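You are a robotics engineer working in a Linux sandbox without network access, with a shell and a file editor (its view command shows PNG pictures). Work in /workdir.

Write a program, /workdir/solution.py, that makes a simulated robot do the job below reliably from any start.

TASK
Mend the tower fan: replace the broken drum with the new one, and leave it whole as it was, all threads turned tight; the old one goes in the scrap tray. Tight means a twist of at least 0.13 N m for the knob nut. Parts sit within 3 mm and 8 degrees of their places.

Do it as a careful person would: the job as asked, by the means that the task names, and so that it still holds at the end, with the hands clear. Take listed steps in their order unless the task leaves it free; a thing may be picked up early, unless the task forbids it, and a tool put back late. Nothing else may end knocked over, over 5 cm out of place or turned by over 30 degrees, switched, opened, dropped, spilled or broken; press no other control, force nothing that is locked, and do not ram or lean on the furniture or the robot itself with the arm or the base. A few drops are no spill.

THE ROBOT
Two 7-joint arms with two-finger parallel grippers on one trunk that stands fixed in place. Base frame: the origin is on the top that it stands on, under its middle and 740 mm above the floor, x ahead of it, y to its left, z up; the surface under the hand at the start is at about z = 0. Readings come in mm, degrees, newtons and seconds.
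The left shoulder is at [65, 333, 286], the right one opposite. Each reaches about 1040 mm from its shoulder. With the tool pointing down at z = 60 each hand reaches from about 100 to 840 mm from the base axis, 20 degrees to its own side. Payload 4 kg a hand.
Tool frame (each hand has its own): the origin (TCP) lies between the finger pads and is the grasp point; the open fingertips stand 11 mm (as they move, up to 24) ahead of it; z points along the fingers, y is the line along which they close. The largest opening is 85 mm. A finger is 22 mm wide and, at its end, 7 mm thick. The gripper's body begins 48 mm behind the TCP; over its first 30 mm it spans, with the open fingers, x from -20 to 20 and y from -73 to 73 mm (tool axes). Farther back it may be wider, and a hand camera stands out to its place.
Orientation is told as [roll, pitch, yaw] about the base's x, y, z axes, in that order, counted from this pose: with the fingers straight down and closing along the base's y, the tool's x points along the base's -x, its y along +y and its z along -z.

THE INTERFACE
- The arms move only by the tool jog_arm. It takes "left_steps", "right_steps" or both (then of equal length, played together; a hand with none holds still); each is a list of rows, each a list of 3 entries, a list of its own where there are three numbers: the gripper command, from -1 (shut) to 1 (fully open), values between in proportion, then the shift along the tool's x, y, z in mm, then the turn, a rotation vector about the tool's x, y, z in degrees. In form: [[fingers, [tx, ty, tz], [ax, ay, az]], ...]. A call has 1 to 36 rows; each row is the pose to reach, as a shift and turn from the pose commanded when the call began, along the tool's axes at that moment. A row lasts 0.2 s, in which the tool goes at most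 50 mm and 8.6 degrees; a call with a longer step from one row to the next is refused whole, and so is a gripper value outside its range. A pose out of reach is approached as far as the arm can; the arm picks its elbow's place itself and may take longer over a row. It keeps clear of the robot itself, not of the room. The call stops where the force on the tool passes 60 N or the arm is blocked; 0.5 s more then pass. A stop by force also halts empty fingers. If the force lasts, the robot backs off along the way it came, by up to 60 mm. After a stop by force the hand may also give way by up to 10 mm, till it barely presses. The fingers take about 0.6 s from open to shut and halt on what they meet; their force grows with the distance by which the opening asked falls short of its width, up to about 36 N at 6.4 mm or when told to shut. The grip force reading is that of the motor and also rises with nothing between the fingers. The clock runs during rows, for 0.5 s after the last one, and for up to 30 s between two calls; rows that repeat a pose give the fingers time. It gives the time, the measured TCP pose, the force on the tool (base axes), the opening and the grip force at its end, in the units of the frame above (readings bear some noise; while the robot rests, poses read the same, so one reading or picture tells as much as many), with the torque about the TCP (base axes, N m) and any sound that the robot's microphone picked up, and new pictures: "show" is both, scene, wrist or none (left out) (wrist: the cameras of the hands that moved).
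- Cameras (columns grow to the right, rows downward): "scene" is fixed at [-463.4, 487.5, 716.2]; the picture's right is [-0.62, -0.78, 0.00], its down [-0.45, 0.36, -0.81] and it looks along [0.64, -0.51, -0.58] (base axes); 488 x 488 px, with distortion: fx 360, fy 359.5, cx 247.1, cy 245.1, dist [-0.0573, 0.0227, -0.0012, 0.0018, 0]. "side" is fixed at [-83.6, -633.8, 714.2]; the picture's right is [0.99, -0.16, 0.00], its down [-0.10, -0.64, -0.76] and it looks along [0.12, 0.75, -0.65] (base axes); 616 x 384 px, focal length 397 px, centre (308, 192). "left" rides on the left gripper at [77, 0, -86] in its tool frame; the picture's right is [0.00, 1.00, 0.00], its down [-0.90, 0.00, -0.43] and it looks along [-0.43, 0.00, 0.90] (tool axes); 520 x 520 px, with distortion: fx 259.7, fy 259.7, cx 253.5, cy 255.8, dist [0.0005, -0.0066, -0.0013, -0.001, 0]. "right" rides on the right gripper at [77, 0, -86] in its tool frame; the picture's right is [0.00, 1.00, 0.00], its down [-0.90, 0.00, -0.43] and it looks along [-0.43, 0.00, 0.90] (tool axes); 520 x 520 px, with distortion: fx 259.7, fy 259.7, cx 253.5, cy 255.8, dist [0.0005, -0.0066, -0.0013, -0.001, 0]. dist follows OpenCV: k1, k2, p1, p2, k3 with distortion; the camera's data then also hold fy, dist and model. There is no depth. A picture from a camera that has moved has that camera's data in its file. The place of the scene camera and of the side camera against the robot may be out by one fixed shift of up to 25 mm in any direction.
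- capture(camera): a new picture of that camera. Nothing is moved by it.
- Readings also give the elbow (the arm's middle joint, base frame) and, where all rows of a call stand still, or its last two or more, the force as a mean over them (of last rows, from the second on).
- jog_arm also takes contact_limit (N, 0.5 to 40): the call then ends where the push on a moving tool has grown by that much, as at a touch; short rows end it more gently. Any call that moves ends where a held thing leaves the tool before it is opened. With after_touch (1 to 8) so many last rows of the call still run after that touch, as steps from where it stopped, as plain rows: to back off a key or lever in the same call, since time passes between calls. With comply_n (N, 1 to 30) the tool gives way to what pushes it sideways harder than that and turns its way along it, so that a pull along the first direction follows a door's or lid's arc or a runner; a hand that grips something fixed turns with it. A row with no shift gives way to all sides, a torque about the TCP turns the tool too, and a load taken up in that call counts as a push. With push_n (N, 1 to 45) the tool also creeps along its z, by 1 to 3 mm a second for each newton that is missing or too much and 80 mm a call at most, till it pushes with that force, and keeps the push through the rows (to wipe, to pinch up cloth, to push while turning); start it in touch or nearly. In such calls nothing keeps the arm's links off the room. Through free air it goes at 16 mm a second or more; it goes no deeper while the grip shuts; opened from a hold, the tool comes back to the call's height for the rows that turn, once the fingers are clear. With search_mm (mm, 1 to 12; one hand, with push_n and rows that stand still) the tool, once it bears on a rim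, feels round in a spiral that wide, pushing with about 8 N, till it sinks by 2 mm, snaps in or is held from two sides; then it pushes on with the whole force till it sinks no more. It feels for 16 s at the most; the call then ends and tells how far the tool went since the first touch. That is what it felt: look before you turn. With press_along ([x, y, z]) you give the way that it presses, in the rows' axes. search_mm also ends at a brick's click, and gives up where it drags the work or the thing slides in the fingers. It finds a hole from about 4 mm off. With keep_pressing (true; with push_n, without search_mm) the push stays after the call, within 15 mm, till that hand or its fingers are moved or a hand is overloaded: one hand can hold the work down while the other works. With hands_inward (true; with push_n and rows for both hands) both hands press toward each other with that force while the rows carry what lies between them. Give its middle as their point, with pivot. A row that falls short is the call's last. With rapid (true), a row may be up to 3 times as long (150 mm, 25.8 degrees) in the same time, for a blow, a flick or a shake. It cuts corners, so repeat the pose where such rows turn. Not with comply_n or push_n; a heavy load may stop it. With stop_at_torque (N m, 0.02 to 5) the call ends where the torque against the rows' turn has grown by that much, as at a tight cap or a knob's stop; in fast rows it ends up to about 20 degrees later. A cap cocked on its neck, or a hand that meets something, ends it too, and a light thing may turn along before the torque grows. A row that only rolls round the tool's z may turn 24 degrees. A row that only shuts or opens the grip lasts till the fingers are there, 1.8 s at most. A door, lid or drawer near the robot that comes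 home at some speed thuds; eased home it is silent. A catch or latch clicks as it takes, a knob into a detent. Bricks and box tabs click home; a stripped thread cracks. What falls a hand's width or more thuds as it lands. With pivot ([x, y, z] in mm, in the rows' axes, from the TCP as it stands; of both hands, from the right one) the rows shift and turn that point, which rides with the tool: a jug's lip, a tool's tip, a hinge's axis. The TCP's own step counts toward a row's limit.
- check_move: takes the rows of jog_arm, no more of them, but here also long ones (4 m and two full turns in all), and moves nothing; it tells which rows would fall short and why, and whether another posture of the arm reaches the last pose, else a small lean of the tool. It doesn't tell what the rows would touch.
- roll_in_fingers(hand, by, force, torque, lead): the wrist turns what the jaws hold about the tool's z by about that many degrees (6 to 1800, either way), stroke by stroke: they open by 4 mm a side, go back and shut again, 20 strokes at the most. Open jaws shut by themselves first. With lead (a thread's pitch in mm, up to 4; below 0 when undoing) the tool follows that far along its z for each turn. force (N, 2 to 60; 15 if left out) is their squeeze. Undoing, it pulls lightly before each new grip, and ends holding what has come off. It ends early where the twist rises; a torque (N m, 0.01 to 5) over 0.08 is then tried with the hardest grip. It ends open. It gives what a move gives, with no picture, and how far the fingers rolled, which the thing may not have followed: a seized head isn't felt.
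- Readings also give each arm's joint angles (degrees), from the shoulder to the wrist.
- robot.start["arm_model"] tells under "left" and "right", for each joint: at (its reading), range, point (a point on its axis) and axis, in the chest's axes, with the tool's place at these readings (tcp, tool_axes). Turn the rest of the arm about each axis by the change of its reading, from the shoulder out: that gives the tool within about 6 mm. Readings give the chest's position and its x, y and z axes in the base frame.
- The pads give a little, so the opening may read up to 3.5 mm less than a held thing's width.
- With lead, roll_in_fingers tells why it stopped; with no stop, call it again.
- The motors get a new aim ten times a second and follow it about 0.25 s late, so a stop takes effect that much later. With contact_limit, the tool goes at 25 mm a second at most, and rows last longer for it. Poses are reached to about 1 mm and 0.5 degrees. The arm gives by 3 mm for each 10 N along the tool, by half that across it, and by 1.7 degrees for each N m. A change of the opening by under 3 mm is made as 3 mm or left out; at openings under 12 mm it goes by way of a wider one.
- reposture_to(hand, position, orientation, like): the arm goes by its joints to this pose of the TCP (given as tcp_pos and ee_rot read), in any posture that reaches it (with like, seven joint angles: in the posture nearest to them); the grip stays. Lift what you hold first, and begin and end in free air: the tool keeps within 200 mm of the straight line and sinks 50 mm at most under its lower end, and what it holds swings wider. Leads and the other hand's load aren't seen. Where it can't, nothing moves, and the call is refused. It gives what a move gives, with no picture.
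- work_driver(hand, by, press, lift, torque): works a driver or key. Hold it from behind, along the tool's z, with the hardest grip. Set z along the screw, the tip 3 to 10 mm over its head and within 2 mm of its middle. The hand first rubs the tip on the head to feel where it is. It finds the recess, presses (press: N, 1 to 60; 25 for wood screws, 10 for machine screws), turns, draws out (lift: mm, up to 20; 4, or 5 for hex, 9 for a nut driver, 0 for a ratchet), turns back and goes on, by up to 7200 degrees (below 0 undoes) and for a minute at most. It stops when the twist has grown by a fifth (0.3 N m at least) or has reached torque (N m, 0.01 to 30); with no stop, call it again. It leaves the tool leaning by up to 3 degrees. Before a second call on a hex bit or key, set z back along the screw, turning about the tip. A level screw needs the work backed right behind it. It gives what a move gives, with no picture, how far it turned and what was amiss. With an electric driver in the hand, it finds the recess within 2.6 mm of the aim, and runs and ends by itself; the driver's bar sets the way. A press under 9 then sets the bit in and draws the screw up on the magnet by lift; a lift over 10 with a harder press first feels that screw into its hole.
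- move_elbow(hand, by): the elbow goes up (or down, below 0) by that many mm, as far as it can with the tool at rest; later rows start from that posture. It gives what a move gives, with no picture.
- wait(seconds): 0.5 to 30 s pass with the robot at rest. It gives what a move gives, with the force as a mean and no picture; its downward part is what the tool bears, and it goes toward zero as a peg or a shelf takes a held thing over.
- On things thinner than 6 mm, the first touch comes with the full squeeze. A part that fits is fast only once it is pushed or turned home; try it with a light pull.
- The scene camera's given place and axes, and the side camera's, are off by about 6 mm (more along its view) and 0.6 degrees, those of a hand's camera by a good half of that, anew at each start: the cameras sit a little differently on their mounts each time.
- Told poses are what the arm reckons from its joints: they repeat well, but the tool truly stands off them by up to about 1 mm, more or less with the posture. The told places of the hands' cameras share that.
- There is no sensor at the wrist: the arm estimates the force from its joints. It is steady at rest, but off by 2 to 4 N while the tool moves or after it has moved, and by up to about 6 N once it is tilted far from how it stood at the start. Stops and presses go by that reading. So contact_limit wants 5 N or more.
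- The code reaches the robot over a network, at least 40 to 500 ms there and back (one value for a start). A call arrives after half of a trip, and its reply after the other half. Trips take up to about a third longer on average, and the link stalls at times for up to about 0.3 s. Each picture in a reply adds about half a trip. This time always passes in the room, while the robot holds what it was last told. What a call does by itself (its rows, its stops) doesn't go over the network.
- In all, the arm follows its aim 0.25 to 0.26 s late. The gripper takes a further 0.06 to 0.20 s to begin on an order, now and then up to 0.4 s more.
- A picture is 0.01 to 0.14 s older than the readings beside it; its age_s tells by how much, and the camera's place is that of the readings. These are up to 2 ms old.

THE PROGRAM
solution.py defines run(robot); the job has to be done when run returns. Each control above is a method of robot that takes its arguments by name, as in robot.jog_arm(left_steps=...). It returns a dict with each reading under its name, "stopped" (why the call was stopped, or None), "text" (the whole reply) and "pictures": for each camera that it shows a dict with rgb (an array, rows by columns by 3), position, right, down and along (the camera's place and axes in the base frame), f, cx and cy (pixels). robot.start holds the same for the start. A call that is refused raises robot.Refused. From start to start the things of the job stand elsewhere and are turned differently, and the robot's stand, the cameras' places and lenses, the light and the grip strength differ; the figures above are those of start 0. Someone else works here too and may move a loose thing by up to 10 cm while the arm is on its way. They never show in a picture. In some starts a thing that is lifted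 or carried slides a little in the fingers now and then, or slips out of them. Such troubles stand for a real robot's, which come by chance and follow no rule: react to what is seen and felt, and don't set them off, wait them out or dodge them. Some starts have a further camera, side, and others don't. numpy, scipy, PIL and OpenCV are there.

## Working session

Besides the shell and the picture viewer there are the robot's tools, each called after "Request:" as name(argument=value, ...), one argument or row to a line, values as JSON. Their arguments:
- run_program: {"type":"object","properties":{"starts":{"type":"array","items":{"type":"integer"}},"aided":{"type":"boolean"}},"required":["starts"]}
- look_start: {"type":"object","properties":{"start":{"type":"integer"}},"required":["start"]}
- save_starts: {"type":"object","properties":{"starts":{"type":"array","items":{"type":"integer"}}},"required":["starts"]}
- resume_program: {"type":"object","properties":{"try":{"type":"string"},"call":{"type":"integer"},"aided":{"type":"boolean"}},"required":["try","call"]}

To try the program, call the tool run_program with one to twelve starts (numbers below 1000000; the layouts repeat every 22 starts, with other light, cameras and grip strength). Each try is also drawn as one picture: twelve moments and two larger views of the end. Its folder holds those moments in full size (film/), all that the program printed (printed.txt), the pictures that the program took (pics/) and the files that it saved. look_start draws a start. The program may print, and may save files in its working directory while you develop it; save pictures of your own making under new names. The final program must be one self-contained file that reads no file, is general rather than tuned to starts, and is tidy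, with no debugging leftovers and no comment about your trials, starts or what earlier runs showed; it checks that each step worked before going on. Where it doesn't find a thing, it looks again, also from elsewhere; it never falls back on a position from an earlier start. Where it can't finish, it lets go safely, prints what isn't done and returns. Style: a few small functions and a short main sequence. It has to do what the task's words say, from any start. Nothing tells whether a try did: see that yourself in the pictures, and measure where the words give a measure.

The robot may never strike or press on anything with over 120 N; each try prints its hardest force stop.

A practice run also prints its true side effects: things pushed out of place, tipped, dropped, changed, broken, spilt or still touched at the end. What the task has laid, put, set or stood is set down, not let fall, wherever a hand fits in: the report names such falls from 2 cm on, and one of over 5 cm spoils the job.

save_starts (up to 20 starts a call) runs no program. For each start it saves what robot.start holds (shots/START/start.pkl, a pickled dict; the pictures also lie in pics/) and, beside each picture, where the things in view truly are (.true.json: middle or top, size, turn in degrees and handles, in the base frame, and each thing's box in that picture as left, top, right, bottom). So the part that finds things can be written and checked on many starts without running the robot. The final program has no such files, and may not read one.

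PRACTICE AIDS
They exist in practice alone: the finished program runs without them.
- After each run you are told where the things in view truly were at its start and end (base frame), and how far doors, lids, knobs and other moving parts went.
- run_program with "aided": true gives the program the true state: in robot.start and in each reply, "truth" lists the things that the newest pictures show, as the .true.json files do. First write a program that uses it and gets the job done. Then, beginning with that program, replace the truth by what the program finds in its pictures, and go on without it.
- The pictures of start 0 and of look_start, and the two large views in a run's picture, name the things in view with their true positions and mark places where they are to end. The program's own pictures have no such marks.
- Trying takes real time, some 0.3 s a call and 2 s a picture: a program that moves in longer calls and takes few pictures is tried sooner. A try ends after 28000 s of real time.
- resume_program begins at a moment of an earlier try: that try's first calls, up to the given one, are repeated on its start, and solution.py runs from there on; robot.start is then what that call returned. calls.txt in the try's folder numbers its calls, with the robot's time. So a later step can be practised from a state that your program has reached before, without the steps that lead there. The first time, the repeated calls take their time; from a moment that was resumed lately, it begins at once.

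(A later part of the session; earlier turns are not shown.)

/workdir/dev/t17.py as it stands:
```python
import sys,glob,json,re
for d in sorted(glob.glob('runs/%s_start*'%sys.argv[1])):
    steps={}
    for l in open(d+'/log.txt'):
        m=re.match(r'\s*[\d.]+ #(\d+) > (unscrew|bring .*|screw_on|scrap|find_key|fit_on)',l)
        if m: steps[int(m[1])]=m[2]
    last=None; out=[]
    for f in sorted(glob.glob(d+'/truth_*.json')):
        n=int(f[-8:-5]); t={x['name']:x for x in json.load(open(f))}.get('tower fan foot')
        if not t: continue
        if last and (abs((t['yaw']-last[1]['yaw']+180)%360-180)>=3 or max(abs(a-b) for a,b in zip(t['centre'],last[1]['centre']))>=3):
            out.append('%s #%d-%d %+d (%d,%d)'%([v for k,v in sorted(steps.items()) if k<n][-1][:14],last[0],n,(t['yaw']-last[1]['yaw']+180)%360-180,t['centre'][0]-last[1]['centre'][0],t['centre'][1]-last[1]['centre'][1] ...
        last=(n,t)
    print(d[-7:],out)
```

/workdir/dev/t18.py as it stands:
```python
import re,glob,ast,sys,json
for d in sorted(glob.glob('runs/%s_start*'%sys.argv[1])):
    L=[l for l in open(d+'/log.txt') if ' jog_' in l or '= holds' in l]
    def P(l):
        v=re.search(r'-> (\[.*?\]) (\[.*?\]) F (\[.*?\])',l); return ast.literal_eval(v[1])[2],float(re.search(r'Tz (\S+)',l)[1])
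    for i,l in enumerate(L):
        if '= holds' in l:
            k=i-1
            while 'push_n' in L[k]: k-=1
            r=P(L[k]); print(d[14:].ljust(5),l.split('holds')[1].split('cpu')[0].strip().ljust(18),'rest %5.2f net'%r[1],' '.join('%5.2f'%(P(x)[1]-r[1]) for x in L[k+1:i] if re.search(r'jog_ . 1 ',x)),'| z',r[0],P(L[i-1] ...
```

Request:
run_program(
  starts=[99,1007,90,86,55,103,104,105,106,107,108,109],
  aided=true,
)

```text
start 99: the program ran to its end; ended at 711 s after 332 calls; force stops 0; side effects: none; picture: runs/030_start99/film.png
truly, at the start (base frame, mm): tower fan foot middle [86.0, -91.0, 74.0], turned -30.0 degrees; drum middle [186.0, -181.0, 45.0], turned 158.0 degrees; louvre sleeve middle [86.0, -91.0, 75.0], turned -30.0 degrees; top plate middle [86.0, -91.0, 131.0], turned -30.0 degrees; knob nut middle [86.0, -91.0, 147.0], turned -30.0 degrees; scrap tray top [395.0, -453.0, 4.0], turned -16.0 degrees; scrap tray middle [395.0, -453.0, 14.0], turned -16.0 degrees; tower fan leaflet middle [230.0, 29.0, 133.0], turned -45.0 degrees; blower drum carton middle [721.0, -297.0, 55.0], turned -43.0 degrees
truly, at the end (base frame, mm): tower fan foot middle [88.0, -91.0, 74.0], turned -30.0 degrees; drum middle [88.0, -91.0, 76.0], turned 140.0 degrees; louvre sleeve middle [89.0, -91.0, 75.0], turned -29.0 degrees; top plate middle [89.0, -91.0, 131.0], turned 34.0 degrees; knob nut middle [88.0, -91.0, 147.0], turned -66.0 degrees; broken drum middle [395.0, -452.0, 49.0], turned -26.0 degrees; scrap tray top [395.0, -453.0, 4.0], turned -16.0 degrees; tower fan leaflet middle [230.0, 29.0, 133.0], turned -45.0 degrees; scrap tray middle [395.0, -453.0, 14.0], turned -16.0 degrees; blower drum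 carton middle [721.0, -297.0, 55.0], turned -43.0 degrees

start 1007: the program ran to its end; ended at 733 s after 337 calls; force stops 0; side effects: none; picture: runs/030_start1007/film.png
truly, at the start (base frame, mm): tower fan foot middle [226.0, 71.0, 74.0], turned -96.0 degrees; drum middle [72.0, 221.0, 45.0], turned -9.0 degrees; louvre sleeve middle [226.0, 71.0, 75.0], turned -96.0 degrees; top plate middle [226.0, 71.0, 131.0], turned -96.0 degrees; knob nut middle [226.0, 71.0, 147.0], turned -96.0 degrees; broken drum middle [226.0, 71.0, 76.0], turned -96.0 degrees; scrap tray top [112.0, -158.0, 4.0], turned -61.0 degrees; tower fan leaflet middle [420.0, 230.0, 133.0], turned -97.0 degrees
truly, at the end (base frame, mm): tower fan foot middle [226.0, 73.0, 74.0], turned -99.0 degrees; drum middle [227.0, 73.0, 76.0], turned -28.0 degrees; louvre sleeve middle [227.0, 73.0, 75.0], turned -98.0 degrees; top plate middle [227.0, 73.0, 131.0], turned -28.0 degrees; knob nut middle [226.0, 73.0, 147.0], turned -80.0 degrees; broken drum middle [111.0, -156.0, 49.0], turned 158.0 degrees; scrap tray top [112.0, -158.0, 4.0], turned -61.0 degrees; blower drum carton middle [500.0, -320.0, 55.0], turned -88.0 degrees; scrap tray middle [112.0, -158.0, 14.0], turned -61.0 degrees; tower fan leaflet middle [420.0, 230.0, 133.0], turned -97.0 degrees
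Trouble: the right hand finds no way

start 90: the program ran to its end; ended at 635 s after 328 calls; force stops 0; side effects: none; picture: runs/030_start90/film.png
truly, at the start (base frame, mm): tower fan foot middle [63.0, 147.0, 74.0], turned 117.0 degrees; drum middle [235.0, 224.0, 45.0], turned 117.0 degrees; louvre sleeve middle [63.0, 147.0, 75.0], turned 117.0 degrees; top plate middle [63.0, 147.0, 131.0], turned 117.0 degrees; knob nut middle [63.0, 147.0, 147.0], turned 117.0 degrees; broken drum middle [63.0, 147.0, 76.0], turned 117.0 degrees; scrap tray top [186.0, 528.0, 4.0], turned 79.0 degrees; scrap tray middle [186.0, 528.0, 14.0], turned 79.0 degrees
truly, at the end (base frame, mm): tower fan foot middle [61.0, 145.0, 74.0], turned 120.0 degrees; drum middle [62.0, 145.0, 76.0], turned 134.0 degrees; louvre sleeve middle [61.0, 146.0, 75.0], turned 122.0 degrees; top plate middle [61.0, 146.0, 131.0], turned -170.0 degrees; knob nut middle [61.0, 145.0, 147.0], turned 141.0 degrees; broken drum middle [198.0, 526.0, 49.0], turned 113.0 degrees; scrap tray top [186.0, 528.0, 4.0], turned 79.0 degrees; tower fan leaflet middle [-190.0, 176.0, 133.0], turned 98.0 degrees; scrap tray middle [186.0, 528.0, 14.0], turned 79.0 degrees

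start 86: the program ran to its end; ended at 662 s after 347 calls; force stops 0; side effects: none; picture: runs/030_start86/film.png
truly, at the start (base frame, mm): tower fan foot middle [102.0, 169.0, 74.0], turned -20.0 degrees; drum middle [105.0, 34.0, 45.0], turned 14.0 degrees; louvre sleeve middle [102.0, 169.0, 75.0], turned -20.0 degrees; top plate middle [102.0, 169.0, 131.0], turned -20.0 degrees; knob nut middle [102.0, 169.0, 147.0], turned -20.0 degrees; scrap tray top [195.0, -202.0, 4.0], turned -112.0 degrees; tower fan leaflet middle [428.0, 209.0, 133.0], turned -102.0 degrees
truly, at the end (base frame, mm): tower fan foot middle [105.0, 168.0, 74.0], turned -16.0 degrees; drum middle [106.0, 168.0, 76.0], turned 19.0 degrees; louvre sleeve middle [106.0, 168.0, 75.0], turned -16.0 degrees; top plate middle [106.0, 168.0, 131.0], turned 59.0 degrees; knob nut middle [105.0, 168.0, 147.0], turned 17.0 degrees; broken drum middle [195.0, -203.0, 49.0], turned -82.0 degrees; scrap tray top [195.0, -202.0, 4.0], turned -112.0 degrees; scrap tray middle [195.0, -202.0, 14.0], turned -112.0 degrees; blower drum carton middle [500.0, -320.0, 55.0], turned -88.0 degrees

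start 55: the program ran to its end; ended at 615 s after 315 calls; force stops 0; side effects: none; picture: runs/030_start55/film.png
truly, at the start (base frame, mm): tower fan foot middle [86.0, -91.0, 74.0], turned -30.0 degrees; drum middle [186.0, -181.0, 45.0], turned 158.0 degrees; louvre sleeve middle [86.0, -91.0, 75.0], turned -30.0 degrees; top plate middle [86.0, -91.0, 131.0], turned -30.0 degrees; knob nut middle [86.0, -91.0, 147.0], turned -30.0 degrees; broken drum middle [86.0, -91.0, 76.0], turned -30.0 degrees; scrap tray top [395.0, -453.0, 4.0], turned -16.0 degrees; scrap tray middle [395.0, -453.0, 14.0], turned -16.0 degrees; tower fan leaflet middle [230.0, 29.0, 133.0], turned -45.0 degrees; blower drum carton middle [721.0, -297.0, 55.0], turned -43.0 degrees
truly, at the end (base frame, mm): tower fan foot middle [91.0, -92.0, 74.0], turned -34.0 degrees; drum middle [91.0, -91.0, 76.0], turned 134.0 degrees; louvre sleeve middle [91.0, -92.0, 75.0], turned -35.0 degrees; top plate middle [91.0, -92.0, 131.0], turned -43.0 degrees; knob nut middle [91.0, -92.0, 147.0], turned -85.0 degrees; broken drum middle [393.0, -455.0, 49.0], turned -27.0 degrees; scrap tray top [395.0, -453.0, 4.0], turned -16.0 degrees; tower fan leaflet middle [230.0, 29.0, 133.0], turned -45.0 degrees; scrap tray middle [395.0, -453.0, 14.0], turned -16.0 degrees; blower drum carton middle [721.0, -297.0, 55.0], turned -43.0 degrees

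start 103: the program ran to its end; ended at 634 s after 328 calls; force stops 0; side effects: none; picture: runs/030_start103/film.png
truly, at the start (base frame, mm): tower fan foot middle [231.0, 73.0, 74.0], turned -95.0 degrees; drum middle [86.0, 120.0, 45.0], turned 171.0 degrees; louvre sleeve middle [231.0, 73.0, 75.0], turned -95.0 degrees; top plate middle [231.0, 73.0, 131.0], turned -95.0 degrees; knob nut middle [231.0, 73.0, 147.0], turned -95.0 degrees; broken drum middle [231.0, 73.0, 76.0], turned -95.0 degrees; scrap tray top [50.0, -163.0, 4.0], turned -84.0 degrees; tower fan leaflet middle [414.0, 306.0, 133.0], turned -90.0 degrees; blower drum carton middle [450.0, -270.0, 55.0], turned -88.0 degrees
truly, at the end (base frame, mm): tower fan foot middle [230.0, 75.0, 74.0], turned -92.0 degrees; drum middle [230.0, 75.0, 76.0], turned 149.0 degrees; louvre sleeve middle [230.0, 74.0, 75.0], turned -92.0 degrees; top plate middle [229.0, 75.0, 131.0], turned -92.0 degrees; knob nut middle [230.0, 75.0, 147.0], turned -94.0 degrees; broken drum middle [50.0, -164.0, 49.0], turned -124.0 degrees; scrap tray top [50.0, -163.0, 4.0], turned -84.0 degrees; tower fan leaflet middle [414.0, 306.0, 133.0], turned -90.0 degrees; blower drum carton middle [450.0, -270.0, 55.0], turned -88.0 degrees; scrap tray middle [50.0, -163.0, 14.0], turned -84.0 degrees

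start 104: the program ran to its end; ended at 604 s after 328 calls; force stops 0; side effects: none; picture: runs/030_start104/film.png
truly, at the start (base frame, mm): tower fan foot middle [214.0, 76.0, 74.0], turned -106.0 degrees; drum middle [95.0, 201.0, 45.0], turned -176.0 degrees; louvre sleeve middle [214.0, 76.0, 75.0], turned -106.0 degrees; top plate middle [214.0, 76.0, 131.0], turned -106.0 degrees; knob nut middle [214.0, 76.0, 147.0], turned -106.0 degrees; broken drum middle [214.0, 76.0, 76.0], turned -106.0 degrees; scrap tray top [205.0, -119.0, 4.0], turned 133.0 degrees; tower fan leaflet middle [522.0, 94.0, 133.0], turned -89.0 degrees; scrap tray middle [205.0, -119.0, 14.0], turned 133.0 degrees; blower drum carton middle [500.0, -320.0, 55.0], turned -88.0 degrees
truly, at the end (base frame, mm): tower fan foot middle [216.0, 74.0, 74.0], turned -104.0 degrees; drum middle [216.0, 74.0, 76.0], turned 170.0 degrees; louvre sleeve middle [215.0, 75.0, 75.0], turned -107.0 degrees; top plate middle [215.0, 74.0, 131.0], turned -38.0 degrees; knob nut middle [216.0, 74.0, 147.0], turned -99.0 degrees; broken drum middle [205.0, -120.0, 49.0], turned -117.0 degrees; scrap tray top [205.0, -119.0, 4.0], turned 133.0 degrees; blower drum carton middle [500.0, -320.0, 55.0], turned -88.0 degrees; tower fan leaflet middle [522.0, 94.0, 133.0], turned -89.0 degrees; scrap tray middle [205.0, -119.0, 14.0], turned 133.0 degrees
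Trouble: the sleeve isn't where it was

start 105: the program ran to its end; ended at 739 s after 397 calls; force stops 0; side effects: none; picture: runs/030_start105/film.png
truly, at the start (base frame, mm): tower fan foot middle [226.0, 71.0, 74.0], turned -96.0 degrees; drum middle [72.0, 221.0, 45.0], turned -9.0 degrees; louvre sleeve middle [226.0, 71.0, 75.0], turned -96.0 degrees; top plate middle [226.0, 71.0, 131.0], turned -96.0 degrees; knob nut middle [226.0, 71.0, 147.0], turned -96.0 degrees; broken drum middle [226.0, 71.0, 76.0], turned -96.0 degrees; scrap tray top [112.0, -158.0, 4.0], turned -61.0 degrees; tower fan leaflet middle [420.0, 230.0, 133.0], turned -97.0 degrees
truly, at the end (base frame, mm): tower fan foot middle [242.0, 79.0, 74.0], turned -137.0 degrees; drum middle [242.0, 79.0, 76.0], turned -74.0 degrees; louvre sleeve middle [241.0, 78.0, 75.0], turned -137.0 degrees; top plate middle [242.0, 78.0, 131.0], turned -68.0 degrees; knob nut middle [242.0, 79.0, 147.0], turned -110.0 degrees; broken drum middle [111.0, -155.0, 49.0], turned 148.0 degrees; scrap tray top [112.0, -158.0, 4.0], turned -61.0 degrees; blower drum carton middle [500.0, -320.0, 55.0], turned -88.0 degrees; scrap tray middle [112.0, -158.0, 14.0], turned -61.0 degrees; tower fan leaflet middle [423.0, 230.0, 133.0], turned -96.0 degrees
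Trouble: the fingers missed the knob nut
Trouble: the fan isn't where it was

start 106: the program ran to its end; ended at 811 s after 401 calls; force stops 0; side effects: none; picture: runs/030_start106/film.png
truly, at the start (base frame, mm): tower fan foot middle [121.0, 190.0, 74.0], turned -73.0 degrees; drum middle [237.0, -66.0, 45.0], turned -129.0 degrees; louvre sleeve middle [121.0, 190.0, 75.0], turned -73.0 degrees; top plate middle [121.0, 190.0, 131.0], turned -73.0 degrees; knob nut middle [121.0, 190.0, 147.0], turned -73.0 degrees; scrap tray top [66.0, -174.0, 4.0], turned -93.0 degrees; tower fan leaflet middle [488.0, 170.0, 133.0], turned -89.0 degrees; blower drum carton middle [500.0, -320.0, 55.0], turned -88.0 degrees
truly, at the end (base frame, mm): tower fan foot middle [118.0, 191.0, 74.0], turned -70.0 degrees; drum middle [118.0, 192.0, 76.0], turned -99.0 degrees; louvre sleeve middle [119.0, 191.0, 75.0], turned -69.0 degrees; top plate middle [119.0, 192.0, 131.0], turned 73.0 degrees; knob nut middle [118.0, 191.0, 147.0], turned 54.0 degrees; broken drum middle [68.0, -174.0, 49.0], turned -33.0 degrees; scrap tray top [66.0, -174.0, 4.0], turned -93.0 degrees; tower fan leaflet middle [488.0, 170.0, 133.0], turned -89.0 degrees; blower drum carton middle [500.0, -320.0, 55.0], turned -88.0 degrees; scrap tray middle [66.0, -174.0, 14.0], turned -93.0 degrees

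start 107: the program ran to its end; ended at 577 s after 296 calls; force stops 0; side effects: none; picture: runs/030_start107/film.png
truly, at the start (base frame, mm): tower fan foot middle [107.0, 136.0, 74.0], turned -80.0 degrees; drum middle [156.0, 35.0, 45.0], turned -92.0 degrees; louvre sleeve middle [107.0, 136.0, 75.0], turned -80.0 degrees; top plate middle [107.0, 136.0, 131.0], turned -80.0 degrees; knob nut middle [107.0, 136.0, 147.0], turned -80.0 degrees; scrap tray top [148.0, -104.0, 4.0], turned -73.0 degrees; tower fan leaflet middle [418.0, 215.0, 133.0], turned -102.0 degrees; scrap tray middle [148.0, -104.0, 14.0], turned -73.0 degrees; blower drum carton middle [500.0, -320.0, 55.0], turned -88.0 degrees
truly, at the end (base frame, mm): tower fan foot middle [107.0, 138.0, 74.0], turned -80.0 degrees; drum middle [106.0, 138.0, 76.0], turned -81.0 degrees; louvre sleeve middle [108.0, 138.0, 75.0], turned -80.0 degrees; top plate middle [108.0, 138.0, 131.0], turned -80.0 degrees; knob nut middle [107.0, 138.0, 147.0], turned -84.0 degrees; broken drum middle [147.0, -103.0, 49.0], turned -94.0 degrees; scrap tray top [148.0, -104.0, 4.0], turned -73.0 degrees; scrap tray middle [148.0, -104.0, 14.0], turned -73.0 degrees; blower drum carton middle [500.0, -320.0, 55.0], turned -88.0 degrees; tower fan leaflet middle [418.0, 215.0, 133.0], turned -102.0 degrees

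start 108: the program ran to its end; ended at 892 s after 468 calls; force stops 0; side effects: none; picture: runs/030_start108/film.png
truly, at the start (base frame, mm): tower fan foot middle [102.0, 169.0, 74.0], turned -20.0 degrees; drum middle [105.0, 34.0, 45.0], turned 14.0 degrees; louvre sleeve middle [102.0, 169.0, 75.0], turned -20.0 degrees; top plate middle [102.0, 169.0, 131.0], turned -20.0 degrees; knob nut middle [102.0, 169.0, 147.0], turned -20.0 degrees; scrap tray top [195.0, -202.0, 4.0], turned -112.0 degrees; tower fan leaflet middle [428.0, 209.0, 133.0], turned -102.0 degrees; scrap tray middle [195.0, -202.0, 14.0], turned -112.0 degrees
truly, at the end (base frame, mm): tower fan foot middle [104.0, 174.0, 74.0], turned -16.0 degrees; drum middle [105.0, 174.0, 76.0], turned 19.0 degrees; louvre sleeve middle [105.0, 173.0, 75.0], turned -14.0 degrees; top plate middle [104.0, 173.0, 131.0], turned 105.0 degrees; knob nut middle [104.0, 174.0, 147.0], turned -178.0 degrees; broken drum middle [195.0, -200.0, 49.0], turned -45.0 degrees; scrap tray top [195.0, -202.0, 4.0], turned -112.0 degrees; scrap tray middle [195.0, -202.0, 14.0], turned -112.0 degrees; tower fan leaflet middle [428.0, 209.0, 133.0], turned -102.0 degrees
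Trouble: the top plate has slipped out of the fingers

start 109: the program ran to its end; ended at 789 s after 410 calls; force stops 0; side effects: none; picture: runs/030_start109/film.png
truly, at the start (base frame, mm): tower fan foot middle [149.0, 218.0, 74.0], turned -76.0 degrees; drum middle [307.0, 44.0, 45.0], turned -144.0 degrees; louvre sleeve middle [149.0, 218.0, 75.0], turned -76.0 degrees; top plate middle [149.0, 218.0, 131.0], turned -76.0 degrees; knob nut middle [149.0, 218.0, 147.0], turned -76.0 degrees; broken drum middle [149.0, 218.0, 76.0], turned -76.0 degrees; scrap tray top [66.0, -161.0, 4.0], turned -79.0 degrees; tower fan leaflet middle [426.0, 334.0, 133.0], turned -78.0 degrees; blower drum carton middle [450.0, -270.0, 55.0], turned -88.0 degrees
truly, at the end (base frame, mm): tower fan foot middle [149.0, 220.0, 74.0], turned -79.0 degrees; drum middle [149.0, 219.0, 76.0], turned -122.0 degrees; louvre sleeve middle [148.0, 220.0, 75.0], turned -80.0 degrees; top plate middle [149.0, 220.0, 131.0], turned -63.0 degrees; knob nut middle [149.0, 220.0, 147.0], turned -177.0 degrees; broken drum middle [69.0, -161.0, 49.0], turned -99.0 degrees; scrap tray top [66.0, -161.0, 4.0], turned -79.0 degrees; blower drum carton middle [450.0, -270.0, 55.0], turned -88.0 degrees; scrap tray middle [66.0, -161.0, 14.0], turned -79.0 degrees
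```

```bash
cd /workdir && python3 dev/t18.py 030 2>&1 | tail -60; python3 dev/t17.py 030 2>&1 | tail -40
```

```text
1007  False undone 400   rest  0.19 net  0.02 -0.03  0.09 -0.03  0.02  0.10 -0.09 | z 166.3 165.9
1007  False undone 244   rest  0.09 net  0.16 -0.03  0.06  0.01 -0.03  0.12  0.09 | z 167.0 165.9
1007  True undone -10    rest -0.02 net  0.20  0.29  0.31  0.34 | z 166.2 165.5
103   True undone -40    rest  0.33 net  0.06  0.17  0.10  0.17  0.34  0.30  0.43 | z 165.8 164.9
104   True undone -33    rest -0.12 net  0.23  0.34  0.40 | z 165.9 165.4
105   False undone 1733  rest  0.06 net -0.24 -0.01 -0.17 -0.11 -0.09 -0.20 -0.11 | z 170.4 170.1
105   False undone 219   rest  0.04 net -0.13 -0.09 -0.16 -0.07 -0.06 -0.10  0.01 | z 166.2 165.4
105   False undone -47   rest -0.04 net  0.10  0.09  0.19  0.14  0.20  0.10  0.23 | z 165.9 162.9
105   False undone -166  rest -0.02 net  0.12 -0.06  0.07  0.29  0.14  0.05  0.09 | z 167.3 164.7
105   True undone -236   rest -0.21 net  0.28  0.38  0.37 | z 165.9 163.2
106   True undone -33    rest  0.06 net  0.14  0.28  0.26  0.32 | z 166.2 164.1
107   True undone -38    rest -0.11 net  0.30  0.28  0.50 | z 165.3 164.2
108   True undone -50    rest  0.14 net  0.28  0.21  0.16  0.06  0.32  0.45 | z 166.1 162.6
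109   True undone -36    rest -0.01 net  0.22  0.31  0.27  0.45 | z 165.8 165.0
55    True undone -41    rest  0.14 net  0.55  0.50 | z 165.7 165.6
86    False undone 275   rest -0.08 net  0.07  0.12  0.15  0.08  0.13  0.06  0.06 | z 166.3 166.0
86    True undone -63    rest -0.01 net  0.20  0.23  0.19  0.14  0.35  0.48 | z 165.9 162.5
90    True undone -45    rest  0.08 net  0.18  0.20  0.24  0.33  0.32 | z 165.9 162.7
99    False undone 59    rest  0.18 net -0.01  0.04 -0.12 -0.06 -0.12 -0.12 -0.18 | z 165.8 165.6
99    True undone -42    rest -0.03 net  0.25  0.30  0.32 | z 165.7 164.6
art1007 ['fit_on #253-331 -3 (-1,2)']
tart103 ['unscrew #31-83 +4 (1,1)']
tart104 []
tart105 ['screw_on #253-369 -43 (15,8)']
tart106 ['fit_on #286-395 +1 (-3,0)']
tart107 []
tart108 ['unscrew #29-148 +4 (2,3)']
tart109 ['fit_on #294-404 -3 (0,1)']
start55 ['unscrew #32-84 +6 (3,-2)', 'fit_on #252-310 -10 (2,1)']
start86 []
start90 []
start99 ['unscrew #35-87 +4 (1,-1)', 'fit_on #253-327 -4 (1,1)']
```

```bash
cd /workdir && cat dev/src/c_job.py
```

```text
# ---------------------------------------------------------------- the job

BACK = frame((0, 0, -HOVER))


class Job:
    def __init__(self, robot):
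        self.fan = Thing("fan", "white", [(2, 0), (8, 6), (8, 16), (6, 20), (2, 22)], box=(40, 40))
        self.tray = Thing("scrap tray", "red", [(9, 25), (8, 28)], box=(66, 51))
        self.old = Thing("broken drum", "brown", [(20.8, 0), (20.8, 90)], bore=3.4, seat=31, grip=85)
        self.new = Thing("new drum", "blue", [(20.8, 0), (20.8, 90)], bore=3.4, seat=31, grip=85)
        self.sleeve = Thing("sleeve", "white", [(29, 0), (29, 106)],
                            bore=25, seat=22, grip=98, body="grey and teal")
        self.plate = Thing("top plate", "teal", [(24.8, 0), (28.9, 4), (28.9, 12), (27, 14)],
                           bore=3.4, seat=124, grip=25)
        self.knob = Thing("knob nut", "dark", [(15.6, 0), (15.6, 15.5), (14.2, 17)], seat=KNOB_SEAT, grip=27.5)
        self.stack = [self.old, self.sleeve, self.plate, self.knob]     # what is on the fan, from below
        self.room = Room(robot, [self.tray, self.new, self.fan, *self.stack])
        self.undone = 0         # by how much the knob nut is turned back from tight
        self.worker = None      # the arm that works at the fan
        self.stroke = None      # the headings between which it can roll there
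        self.station = None     # where the fan stood when those two were chosen

    # ---- finding things

    def place_stack(self):
        """Note where the parts on the fan are."""
        self.knob.seat = KNOB_SEAT + np.clip(self.undone, 0, THREAD) / 360
        for part in [] if self.fan.lost else self.stack:
            part.pose, part.lost = self.fan.pose @ frame((0, 0, part.seat)), False

    def likeness(self, thing, view, poses, play=0.25):
        """How much the view looks as if the thing stood at each pose; the fan counts with its top."""
        tops = [part for part in self.stack if part.seat > 100 and thing is self.fan]
        scores = [view.match(p, poses @ frame((0, 0, p.seat)), play) for p in tops]
        return np.mean(scores + [view.match(thing, poses, play)], 0)

    def scan(self, thing, view, near, stance):
        """The pose round about a point at which the view looks most like the thing."""
        span = 1 if thing.round and stance[2, 2] > 0.5 else 180
        for reach, step, turn, play in ((140, 7, 30, 0.25), (28, 4, 6, thing.play)):
            poses = frame(lattice((*near[:2], 0), reach, step)[:, None], np.arange(0, span, turn)).reshape(-1, 4, 4)
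            best = poses[self.likeness(thing, view, poses @ stance, play).argmax()]
            near = best[:3, 3]
        return best @ stance

    def weigh(self, thing, view, guess, trust=0.0):
        """Fit the thing from a guess; gives how well the view bears that out, and the pose."""
        pose, share = view.locate(thing, guess, (8, 8, 0), 0 if thing.round and guess[2, 2] > 0.5 else 6)
        score = share * (self.likeness(thing, view, pose[None], thing.play)[0] + trust)
        return score * (share + trust > 0.42), pose

    def sight(self, thing, view, near):
        """Seek a thing in a view, where it was and then round about; note its pose if it is there."""
        fits = [] if thing.lost else [self.weigh(thing, view, thing.pose, TRUST)]
        if not fits or fits[0][0] < SEEN + TRUST:
            fits += [self.weigh(thing, view, self.scan(thing, view, near, stance)) for stance in thing.stances]
        score, pose = max(fits, key=lambda fitted: fitted[0])
        thing.lost = score < SEEN
        if not thing.lost:
            thing.put(pose)
            self.place_stack()
        return not thing.lost

    def expect(self, thing, view, within=18):
        """See that a thing is still where it was; a part on the fan, by way of the fan."""
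        thing = self.fan if thing in self.stack else thing
        before = carried(thing.pose, thing.points)
        seen = self.sight(thing, view, thing.pose[:3, 3])
        if not seen or norm(carried(thing.pose, thing.points) - before, axis=1).max() > within:
            raise Trouble(f"the {thing.name} isn't where it was")

    def look_over(self, point):
        """Take a picture of a point from high up, with the hand that does it best."""
        poses = np.concatenate([tool(point, HEADINGS, pitch) @ frame((x, 0, -back))
                                for pitch, x, back in ((0, 0, 320), (0, 90, 320), (0, -90, 320), (25, -60, 350))])
        arms = self.room.arms
        costs = np.array([self.room.cost(arm, poses, arm.width) + arm.effort(poses) + 5 * bool(arm.held)
                          for arm in arms])
        which, best = np.unravel_index(costs.argmin(), costs.shape)
        if costs.min() < BLOCKED:
            self.room.go(arms[which], poses[best])
        return self.room.look(arms[which].name)

    def fell_on_fan(self, part):
        """Whether a part that was lost over the fan sits on it again."""
        view = self.look_over(self.fan.pose[:3, 3])
        self.expect(self.fan, view)
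        seat = self.fan.pose @ frame((0, 0, part.seat))
        pose, share = view.locate(part, seat, (2, 2, 2))
        if share > 0.35 and norm(pose[:3, 3] - seat[:3, 3]) < 8:
            self.stack.append(part)
            self.place_stack()
        return part in self.stack

    def find(self, thing, views):
        """Search the bench for a thing: likely places first, then those not yet looked at."""
        over_fan = thing.seat and thing.pose is not None and apart(thing.pose, self.fan.pose) < 30
        if over_fan and self.fell_on_fan(thing):
            return
        room, places = self.room, frame(lattice((100, 0, 0), 760, 12))
        posts = room.posts()[:6]
        free = (norm(places[:, None, :2, 3] - posts[:, :2], axis=2) - posts[:, 2]).min(1) > thing.radius / 2
        places = places[free & (room.bench.room[room.bench.index(places[:, :3, 3])] > 30)]
        likely = np.max([self.likeness(thing, view, places) for view in views], 0)
        far = apart(places, frame((200, 0, 0))) / 3000 if thing.pose is None else apart(places, thing.pose) / 500
        unseen = np.ones(len(places))
        for _ in range(8):
            guess = places[(np.maximum(likely, 0.3) / (1 + 3 * far) * unseen).argmax()]
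            view = self.look_over(guess[:3, 3])
            if self.sight(thing, view, guess[:3, 3]):
                return
            unseen = np.minimum(unseen, apart(places, guess) / 250)
            likely = np.maximum(likely, self.likeness(thing, view, places))
        raise Trouble(f"the {thing.name} is not to be found")

    # ---- choosing hands, grasps and places

    def lift(self, part, place):
        """How far a part has to go straight up from a place to be clear."""
        return ROD_TOP + 20 - part.seat if self.host(place) is self.fan else 50

    def host(self, place):
        """The fan or the tray, if the place is on or in it."""
        for thing, reach in ((self.fan, (10, 10)), (self.tray, (66, 51))):
            if (abs((inv(thing.pose) @ place)[..., :2, 3]) < reach).all():
                return thing
        return None

    def site_cost(self, arm, part, places, grasps):
        """The cost of taking or leaving a part at each place with each grasp; the fingers close level."""
        host, at = self.host(places), places[:, None] @ grasps
        skip = [part, host] + (self.stack if host is self.fan else [])
        level, cost = abs(at[..., 2, 1]) < 0.05, np.full(at.shape[:2], np.inf)
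        stages = np.stack([at[level], at[level] @ BACK, raised(at[level], self.lift(part, places))])
        cost[level] = self.room.cost(arm, stages, min(2 * part.radius + 24, 85), skip).max(0)
        return cost

    def on_fan(self, part):
        return (self.fan.pose @ frame((0, 0, part.seat)))[None], np.zeros(1)

    def in_tray(self, part):
        points = np.array([(x, y, 4) for x in (-24, 0, 24) for y in (-12, 0, 12)])
        return self.tray.pose @ frame(points), norm(points[:, :2], axis=1) / 25

    def on_bench(self, part):
        """Bare spots, with a cost for being far from the fan or in the way of other things."""
        bench, points = self.room.bench, lattice((100, 0, 0), 760, 25)
        posts = self.room.posts([part])
        space = (norm(points[:, None, :2] - posts[:, :2], axis=2) - posts[:, 2]).min(1)
        space = np.minimum(space, depth_in(bench.bare)[bench.index(points)])
        space -= part.height / 2 if part.lies() else part.radius
        points, space = points[space > 15], space[space > 15]
        cost = norm(points - self.fan.pose[:3, 3], axis=1) / 300 + 3 * shortfall(space, 45)
        if part.tall:
            for thing in (self.fan, self.tray, self.new):
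                if thing is not part:
                    cost += 12 * shortfall(apart(frame(points), thing.pose), 170)
        best = np.argsort(cost)[:150]
        if not len(best):
            raise Trouble(f"there is no room for the {part.name}")
        return frame(points[best]), cost[best]

    def ways(self, part, at_fan):
        """The hands and grasps that come into question, with a cost for the slant."""
        pitches = (0, 25, 45, -25) if part.tall else (0, 12, -12, 25, -25)
        if part.lies():
            pitches = (45, -45, 60, -60, 75, 90, 105, -105, 120, -120, 135, -135)
        for arm in [self.worker] if at_fan else self.room.arms:
            for pitch in (0,) if at_fan else pitches:
                yield arm, part.grasps(pitch), abs(pitch) / (25 if part.tall else 8)

    def plan(self, part, goal):
        """The cost, hand and grasp of the best way to bring the part to the goal in one go."""
        places, extra = goal(part)
        to_fan, options = goal == self.on_fan, []
        for arm, grasps, slant in self.ways(part, to_fan or part in self.stack):
            take = self.site_cost(arm, part, part.pose[None], grasps)[0] + arm.effort(part.pose @ grasps)
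            if take.min() < BLOCKED:
                keyed = to_fan and part in (self.sleeve, self.plate)
                leave = self.site_cost(arm, part, places, grasps if keyed else grasps[::3]) + extra[:, None]
                total = take + slant + (leave[0] if keyed else leave.min())
                options.append((total.min(), arm, grasps[total.argmin()]))
        return min(options, key=lambda option: option[0], default=(np.inf, None, None))

    def relay(self, part, goal):
        """Spots on the bench from which some hand can bring the part on to the goal."""
        places, extra = goal(part)
        spots, cost = self.on_bench(part)
        if part.lies():
            spots = (spots[::3, None] @ frame(yaw=HEADINGS[::3]) @ part.stances[1]).reshape(-1, 4, 4)
            cost = np.repeat(cost[::3], len(HEADINGS[::3]))
        last = [((self.site_cost(arm, part, places[:50], grasps) + extra[:50, None]).min() + slant, arm, grasps)
                for arm, grasps, slant in self.ways(part, goal == self.on_fan)]
        leave, arm, grasps = min(last, key=lambda option: option[0])
        cost = cost + leave + self.site_cost(arm, part, spots, grasps[::3]).min(1)
        return lambda _: (spots, cost)

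    def next_stage(self, part, goal):
        """The cost, hand, grasp and goal of the part's next move. One that lies is stood up first."""
        stage = self.on_bench if part.lies() else goal
        direct = *self.plan(part, stage), stage
        if direct[0] > 6 and (part.lies() or stage != self.on_bench):
            stop = self.relay(part, stage)
            first = *self.plan(part, stop), stop
            if first[0] + 2 < direct[0]:
                return first
        return direct

    def choose_worker(self):
        """Choose the arm that stands best at the fan, and the longest stroke that it has there."""
        options, headings = [], np.arange(-155, 156, 5)
        for arm in self.room.arms:
            azimuth = bearing(self.fan.pose[:3, 3] - arm.shoulder)
            points = self.fan.pose[:3, 3] + np.outer((165, 175, 118, 270), (0, 0, 1))
            costs = self.room.cost(arm, tool(points[:, None], azimuth + headings), 56, [self.fan, *self.stack])
            sweep = costs[:2].max(0)
            for a in range(len(headings)):
                for b in range(a + 12, len(headings), 6):
                    cost = sweep[a:b + 1].max() + costs[:, a:b + 1].max(0).min() + 200 / (b - a)
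                    options.append((cost, arm, azimuth + headings[[a, b]]))
        cost, self.worker, self.stroke = min(options, key=lambda option: option[0])
        if cost >= BLOCKED:
            raise Trouble("no hand can work at the fan")
        self.station = self.fan.pose

    def calibrate(self):
        """Find where the worker's camera truly sits, by rolling it round over the fan."""
        arm, views = self.worker, []
        azimuth = bearing(self.fan.pose[:3, 3] - arm.shoulder)
        for heading, z in ((145, 280), (50, 220), (-50, 280), (-145, 220)):
            headings, heights = np.meshgrid(np.arange(-155, 156, 10), np.arange(205, 300, 15))
            poses = tool(self.fan.pose[:3, 3] + heights[..., None] * (0, 0, 1), azimuth + headings)
            cost = self.room.cost(arm, poses, arm.width) + abs(headings - heading) / 30 + abs(heights - z) / 100
            self.room.go(arm, poses.reshape(-1, 4, 4)[cost.argmin()])
            views.append(self.room.look(arm.name))
            self.expect(self.fan, views[-1])
        things = [self.fan] + [part for part in self.stack[-2:] if part is not self.sleeve][:1]
        slack = (4, 4, 4, 0.4, 0.4, 0.4), (8, 8, 0, 0, 0, 6), (8, 8, 0, 0, 0, 0)
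        arm.mount, poses, _ = fit(views, things, [t.pose for t in things], slack[:len(things) + 1])
        self.fan.pose = poses[0]
        self.place_stack()

    # ---- taking and leaving

    def approach(self, arm, part, grasp):
        """Bring the open fingers round the part, looking at it on the way; anew, if it isn't seen between them."""
        arm.opening = min(2 * part.radius + 24, 85)
        target = part.pose @ grasp
        self.room.go(arm, target @ BACK, [target])
        for again in (False, True):
            self.expect(part, self.room.look(arm.name))
            target[:3, 3] = (part.pose @ grasp)[:3, 3]
            if any(arm.line(target @ frame((0, 0, -back)), 5, contact_limit=8) for back in (45, 4)):
                arm.line(target @ BACK)
                arm.dead_ends.append(target)
                raise Trouble(f"the fingers meet something at the {part.name}")
            arm.settle(target, 0.7)
            pose, share = self.room.look(arm.name).locate(part, part.pose, (3, 3, 4 * part.tall))
            if again or (share > 0.35 and apart(pose, part.pose) < 6):
                return
            arm.line(target @ BACK)

    def close_on(self, arm, part):
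        arm.grip(0)
        if abs(arm.width + 1 - 2 * part.radius) > 4:
            self.let_go(arm, part)
            raise Trouble(f"the fingers missed the {part.name}")

    def let_go(self, arm, part):
        arm.held = None
        arm.grip(2 * part.radius + 24)
        arm.line(arm.pose @ BACK)

    def hold(self, arm, part):
        """Note the gripped part as held, and see how it sits between the fingers."""
        pose, share = self.room.look(arm.name).locate(part, part.pose, (3, 3, 4 * part.tall))
        pose = pose if share > 0.25 else part.pose
        arm.bias = pose[2, 3] - part.pose[2, 3]
        arm.held, arm.in_hand = part, inv(arm.pose) @ raised(pose, -arm.bias)
        if part in self.stack:
            self.stack.remove(part)

    def watch_slide(self, arm):
        """See how far the held part has slid down between the fingers; gives the view."""
        view = self.room.look(arm.name)
        before = raised(arm.pose @ arm.in_hand, arm.bias)
        pose, share = view.locate(arm.held, before, (0, 0, 5))
        if share > 0.25 and pose[2, 3] < before[2, 3]:
            arm.in_hand = inv(arm.pose) @ raised(pose, -arm.bias)
        return view

    def hold_over(self, arm, goal):
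        """Carry the held part to just over the best place of the goal; gives that place."""
        part = arm.held
        places, extra = goal(part)
        keyed = goal == self.on_fan and part in (self.sleeve, self.plate)
        turns = frame(yaw=np.zeros(1) if keyed else HEADINGS)
        grasps = turns @ inv(arm.in_hand)
        cost = self.site_cost(arm, part, places, grasps) + extra[:, None] + arm.effort(places[:, None] @ grasps)
        i, j = np.unravel_index(cost.argmin(), cost.shape)
        if cost.min() >= BLOCKED:
            raise Trouble(f"the hand can't set the {part.name} down there")
        target, host = places[i] @ grasps[j], self.host(places[i])
        self.room.go(arm, raised(target, self.lift(part, places[i])), [target])
        view = self.watch_slide(arm)
        if host:
            self.expect(host, view)
            places, _ = goal(part)
        return places[i] @ turns[j]

    def lower(self, arm, place):
        """Lower the held part until it bears on something; gives its height over the place."""
        arm.line(raised(arm.pose, -6 - arm.height_over(place)), 5, contact_limit=7)
        if abs(arm.height_over(place)) > HOME:
            self.watch_slide(arm)
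        return arm.height_over(place)

    def set_down(self, arm, place):
        """Lower the held part until it stands."""
        target = place @ inv(arm.in_hand)
        arm.line(raised(target, 35))
        if self.lower(arm, place) > 3 and self.lower(arm, place) > 6:
            arm.line(raised(target, 60))
            self.room.bench.bare[self.room.bench.index(lattice(place[:3, 3], 60, 5))] = False
            raise Trouble(f"something is under the {arm.held.name}")

    def regrip(self, arm, part, turn):
        """Open the fingers round a part on the fan, roll them by the turn and grip it again."""
        arm.line(raised(arm.pose, 1))
        arm.grip(2 * part.radius + 14)
        arm.roll(turn)
        arm.settle(tool(part.pose[:3, 3] + (0, 0, part.grip), bearing(arm.pose[:3, 1]) + 90), 1.2)
        self.close_on(arm, part)

    def find_key(self, arm, place):
        """Turn the sleeve under a light push, a little one way and then all round the other, till it drops."""
        skip = [self.fan, self.sleeve, *self.stack]
        arm.roll(min(self.room.free_roll(arm, skip)[1], 12), 2, push_n=6, stop_at_torque=0.25)
        for _ in range(14):
            if arm.height_over(place) < HOME:
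                break
            ahead, behind = self.room.free_roll(arm, skip)
            if ahead <= -10:
                arm.roll(max(ahead, -50), 2, push_n=6, stop_at_torque=0.25)
            else:
                self.sleeve.pose, arm.held = raised(place, arm.height_over(place)), None
                self.regrip(arm, self.sleeve, behind)
                self.hold(arm, self.sleeve)

    def fit_on(self, arm, place):
        """Lower the held part over the rod on to its seat; the knob, on to the start of its thread."""
        part, target = arm.held, place @ inv(arm.in_hand)
        tip = ROD_TOP - part.seat
        arm.line(raised(target, tip + 6))
        arm.settle(raised(target, tip + 2.5))
        height = self.lower(arm, place)
        for _ in range(3):
            if height < HOME:
                break
            if part is self.sleeve and height < 8:
                self.find_key(arm, place)
            else:
                arm.jog([arm.row()] * 2, push_n=8, search_mm=3)
            height = self.lower(arm, place)
        if not -4 < height < HOME:
            arm.line(raised(arm.pose, tip + 20 - height), 15)
            raise Trouble(f"the {part.name} doesn't go home")

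    def leave(self, arm, goal):
        """Bring the held part to the goal and see that it is there."""
        part = arm.held
        place = self.hold_over(arm, goal)
        if goal == self.on_fan:
            self.fit_on(arm, place)
            self.stack.append(part)
        else:
            self.set_down(arm, place)
        part.pose, arm.held = place, None
        if part is not self.knob or goal != self.on_fan:
            self.let_go(arm, part)
            self.expect(part, self.room.look(arm.name))

    def bring(self, part, goal):
        """Bring a part to the goal, by way of a spot on the bench where one grasp can't do it."""
        for _ in range(4):
            cost, arm, grasp, stage = self.next_stage(part, goal)
            if cost >= BLOCKED:
                self.expect(part, self.look_over(part.pose[:3, 3]))
                break
            self.approach(arm, part, grasp)
            self.close_on(arm, part)
            self.hold(arm, part)
            arm.line(raised(arm.pose, self.lift(part, part.pose)), 15)
            self.leave(arm, stage)
            if stage == goal:
                return
        raise Trouble(f"no hand can bring the {part.name} to its place")

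    # ---- the knob nut

    def heading(self):
        """The worker's heading, counted as its stroke is."""
        return self.stroke.mean() + wrap(bearing(self.worker.pose[:3, 1]) + 90 - self.stroke.mean())

    def take_knob(self, heading):
        grasp = tool((0, 0, self.knob.grip), heading - bearing(self.knob.pose[:3, 0]))
        self.approach(self.worker, self.knob, grasp)
        self.close_on(self.worker, self.knob)

    def turn_knob(self, angle, push=0, **options):
        """Turn the gripped knob by up to the angle; where it may be stiff, slowly and pushing the fan down."""
        arm, before = self.worker, self.heading()
        if push and arm.force[2] < push / 2:
            arm.jog([arm.row()] * 3, push_n=push)
        if push:
            stopped = arm.roll(np.clip(angle, -160, 160), 6, push_n=push, **options)
        else:
            stopped = arm.roll(max(angle, 40 - self.undone), push_n=9, **options)
        self.undone += self.heading() - before
        self.place_stack()
        return stopped

    def comes_off(self):
        """Lift the gripped knob; if the fan comes along, let it down again."""
        arm = self.worker
        self.hold(arm, self.knob)
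        arm.line(raised(arm.pose, self.lift(self.knob, self.knob.pose)), 5)
        view, rise = self.watch_slide(arm), arm.height_over(self.knob.pose)
        stays, follows = (view.locate(self.plate, raised(self.plate.pose, z), (1.5, 1.5, 1))[1] for z in (0, rise))
        if stays > follows + 0.05:
            self.undone = THREAD
            return True
        arm.line(raised(arm.pose, -rise), 3)
        arm.held = None
        self.stack.append(self.knob)
        return False

    def unscrew(self):
        """Undo the knob nut and lay it aside."""
        if self.knob not in self.stack:
            return self.bring(self.knob, self.on_bench)
        arm, (low, high) = self.worker, self.stroke
        self.take_knob(low)
        while self.undone < 2 * THREAD:
            self.turn_knob(high - low, FIRM * (self.undone < SNUG))
            if self.undone > THREAD + 200 and self.comes_off():
                return self.leave(arm, self.on_bench)
            self.regrip(arm, self.knob, low - self.heading())
        self.undone = 0
        raise Trouble("the knob nut doesn't come off")

    def holds(self):
        """Whether the knob stands up to a firm twist, in a fresh grip with the fingertips clear of the plate."""
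        arm, twists = self.worker, []
        self.regrip(arm, self.knob, self.stroke[1] - self.heading())
        at_rest = arm.torque[2]
        for _ in range(7):
            self.turn_knob(-4, GENTLE)
            twists.append(arm.torque[2] - at_rest)
            if sum(twists[-3:]) / 3 > TIGHT:
                return True
        return False

    def screw_on(self):
        """Set the knob nut on its thread and run it down until it is tight."""
        arm, (low, high) = self.worker, self.stroke
        if self.knob in self.stack:
            self.take_knob(high)
        else:
            self.bring(self.knob, self.on_fan)
        while self.undone > -THREAD / 2:
            if not low + 30 < self.heading() < high + 10:
                self.regrip(arm, self.knob, high - self.heading())
            stopped = self.turn_knob(low - self.heading(), GENTLE * (self.undone < SNUG), stop_at_torque=0.3)
            if (stopped or self.undone < 0) and self.holds():
                if self.undone > 0 and not self.holds():        # tight sooner than due: make sure
                    continue
                self.let_go(arm, self.knob)
                if self.undone < 540:
                    return self.expect(self.fan, self.room.look(arm.name), 50)
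                self.unscrew()
                break
        raise Trouble("the knob nut doesn't tighten")

    # ---- the steps as a whole

    def scrap(self):
        """See that the broken drum is in the tray, and bring it there if it isn't."""
        if self.old not in self.stack:
            view = self.look_over(self.old.pose[:3, 3])
            self.expect(self.old, view)
            if self.host(self.old.pose) is self.tray:
                return self.expect(self.tray, view)
        self.bring(self.old, self.in_tray)

    def take_stock(self, views=None):
        """Find what is lost, set down what is held, and get a hand ready for the fan."""
        room = self.room
        for thing in room.things:
            if thing.lost and thing not in self.stack:
                views = views or [room.look(name) for name in room.cameras]
                self.find(thing, views)
        for arm in room.arms:
            if arm.held:
                self.leave(arm, self.on_bench)
        if self.station is None or apart(self.station, self.fan.pose) > 15:
            self.choose_worker()
        if self.worker.mount is None:
            self.calibrate()

    def begin(self):
        for arm in self.room.arms:
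            self.room.get_ready(arm)
        self.take_stock(self.room.first_views)

    def back_off(self):
        """Open fingers that carry nothing, and raise hands that are low."""
        for arm in self.room.arms:
            if not arm.held and not arm.opening:
                arm.grip(arm.width + 24)
            if arm.pose[2, 3] < 195:
                arm.line(raised(arm.pose, min(200 - arm.pose[2, 3], 100)), 20)

    def persist(self, step, *arguments):
        """Do a step; after trouble, put things straight and do it again."""
        for attempt in range(ATTEMPTS):
            try:
                if attempt:
                    self.back_off()
                    self.take_stock()
                return step(*arguments)
            except (Trouble, self.room.robot.Refused) as trouble:
                print("Trouble:", trouble)
        raise Trouble("it keeps going wrong")

    def withdraw(self):
        """Leave both hands empty and clear of the work."""
        self.back_off()
        for arm in self.room.arms:
            if arm.held:
                self.lower(arm, frame())
                self.let_go(arm, arm.held)
            if arm.pose[2, 3] < 300:
                self.room.stand_by(arm)


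def run(robot):
    job = Job(robot)
    steps = [("find the fan, the new drum and the tray", job.begin),
             ("take off the knob nut", job.unscrew),
             ("take off the top plate", job.bring, job.plate, job.on_bench),
             ("take off the sleeve", job.bring, job.sleeve, job.on_bench),
             ("scrap the broken drum", job.scrap),
             ("put on the new drum", job.bring, job.new, job.on_fan),
             ("put back the sleeve", job.bring, job.sleeve, job.on_fan),
             ("put back the top plate", job.bring, job.plate, job.on_fan),
             ("screw the knob nut tight", job.screw_on),
             ("check the scrap tray", job.scrap)]
    try:
        while steps:
            job.persist(*steps[0][1:])
            steps.pop(0)
    except Trouble:
        print("Not done:", ", ".join(step[0] for step in steps))
    try:
        job.withdraw()
    except (Trouble, robot.Refused) as trouble:
        print("The hands may not be clear:", trouble)
```

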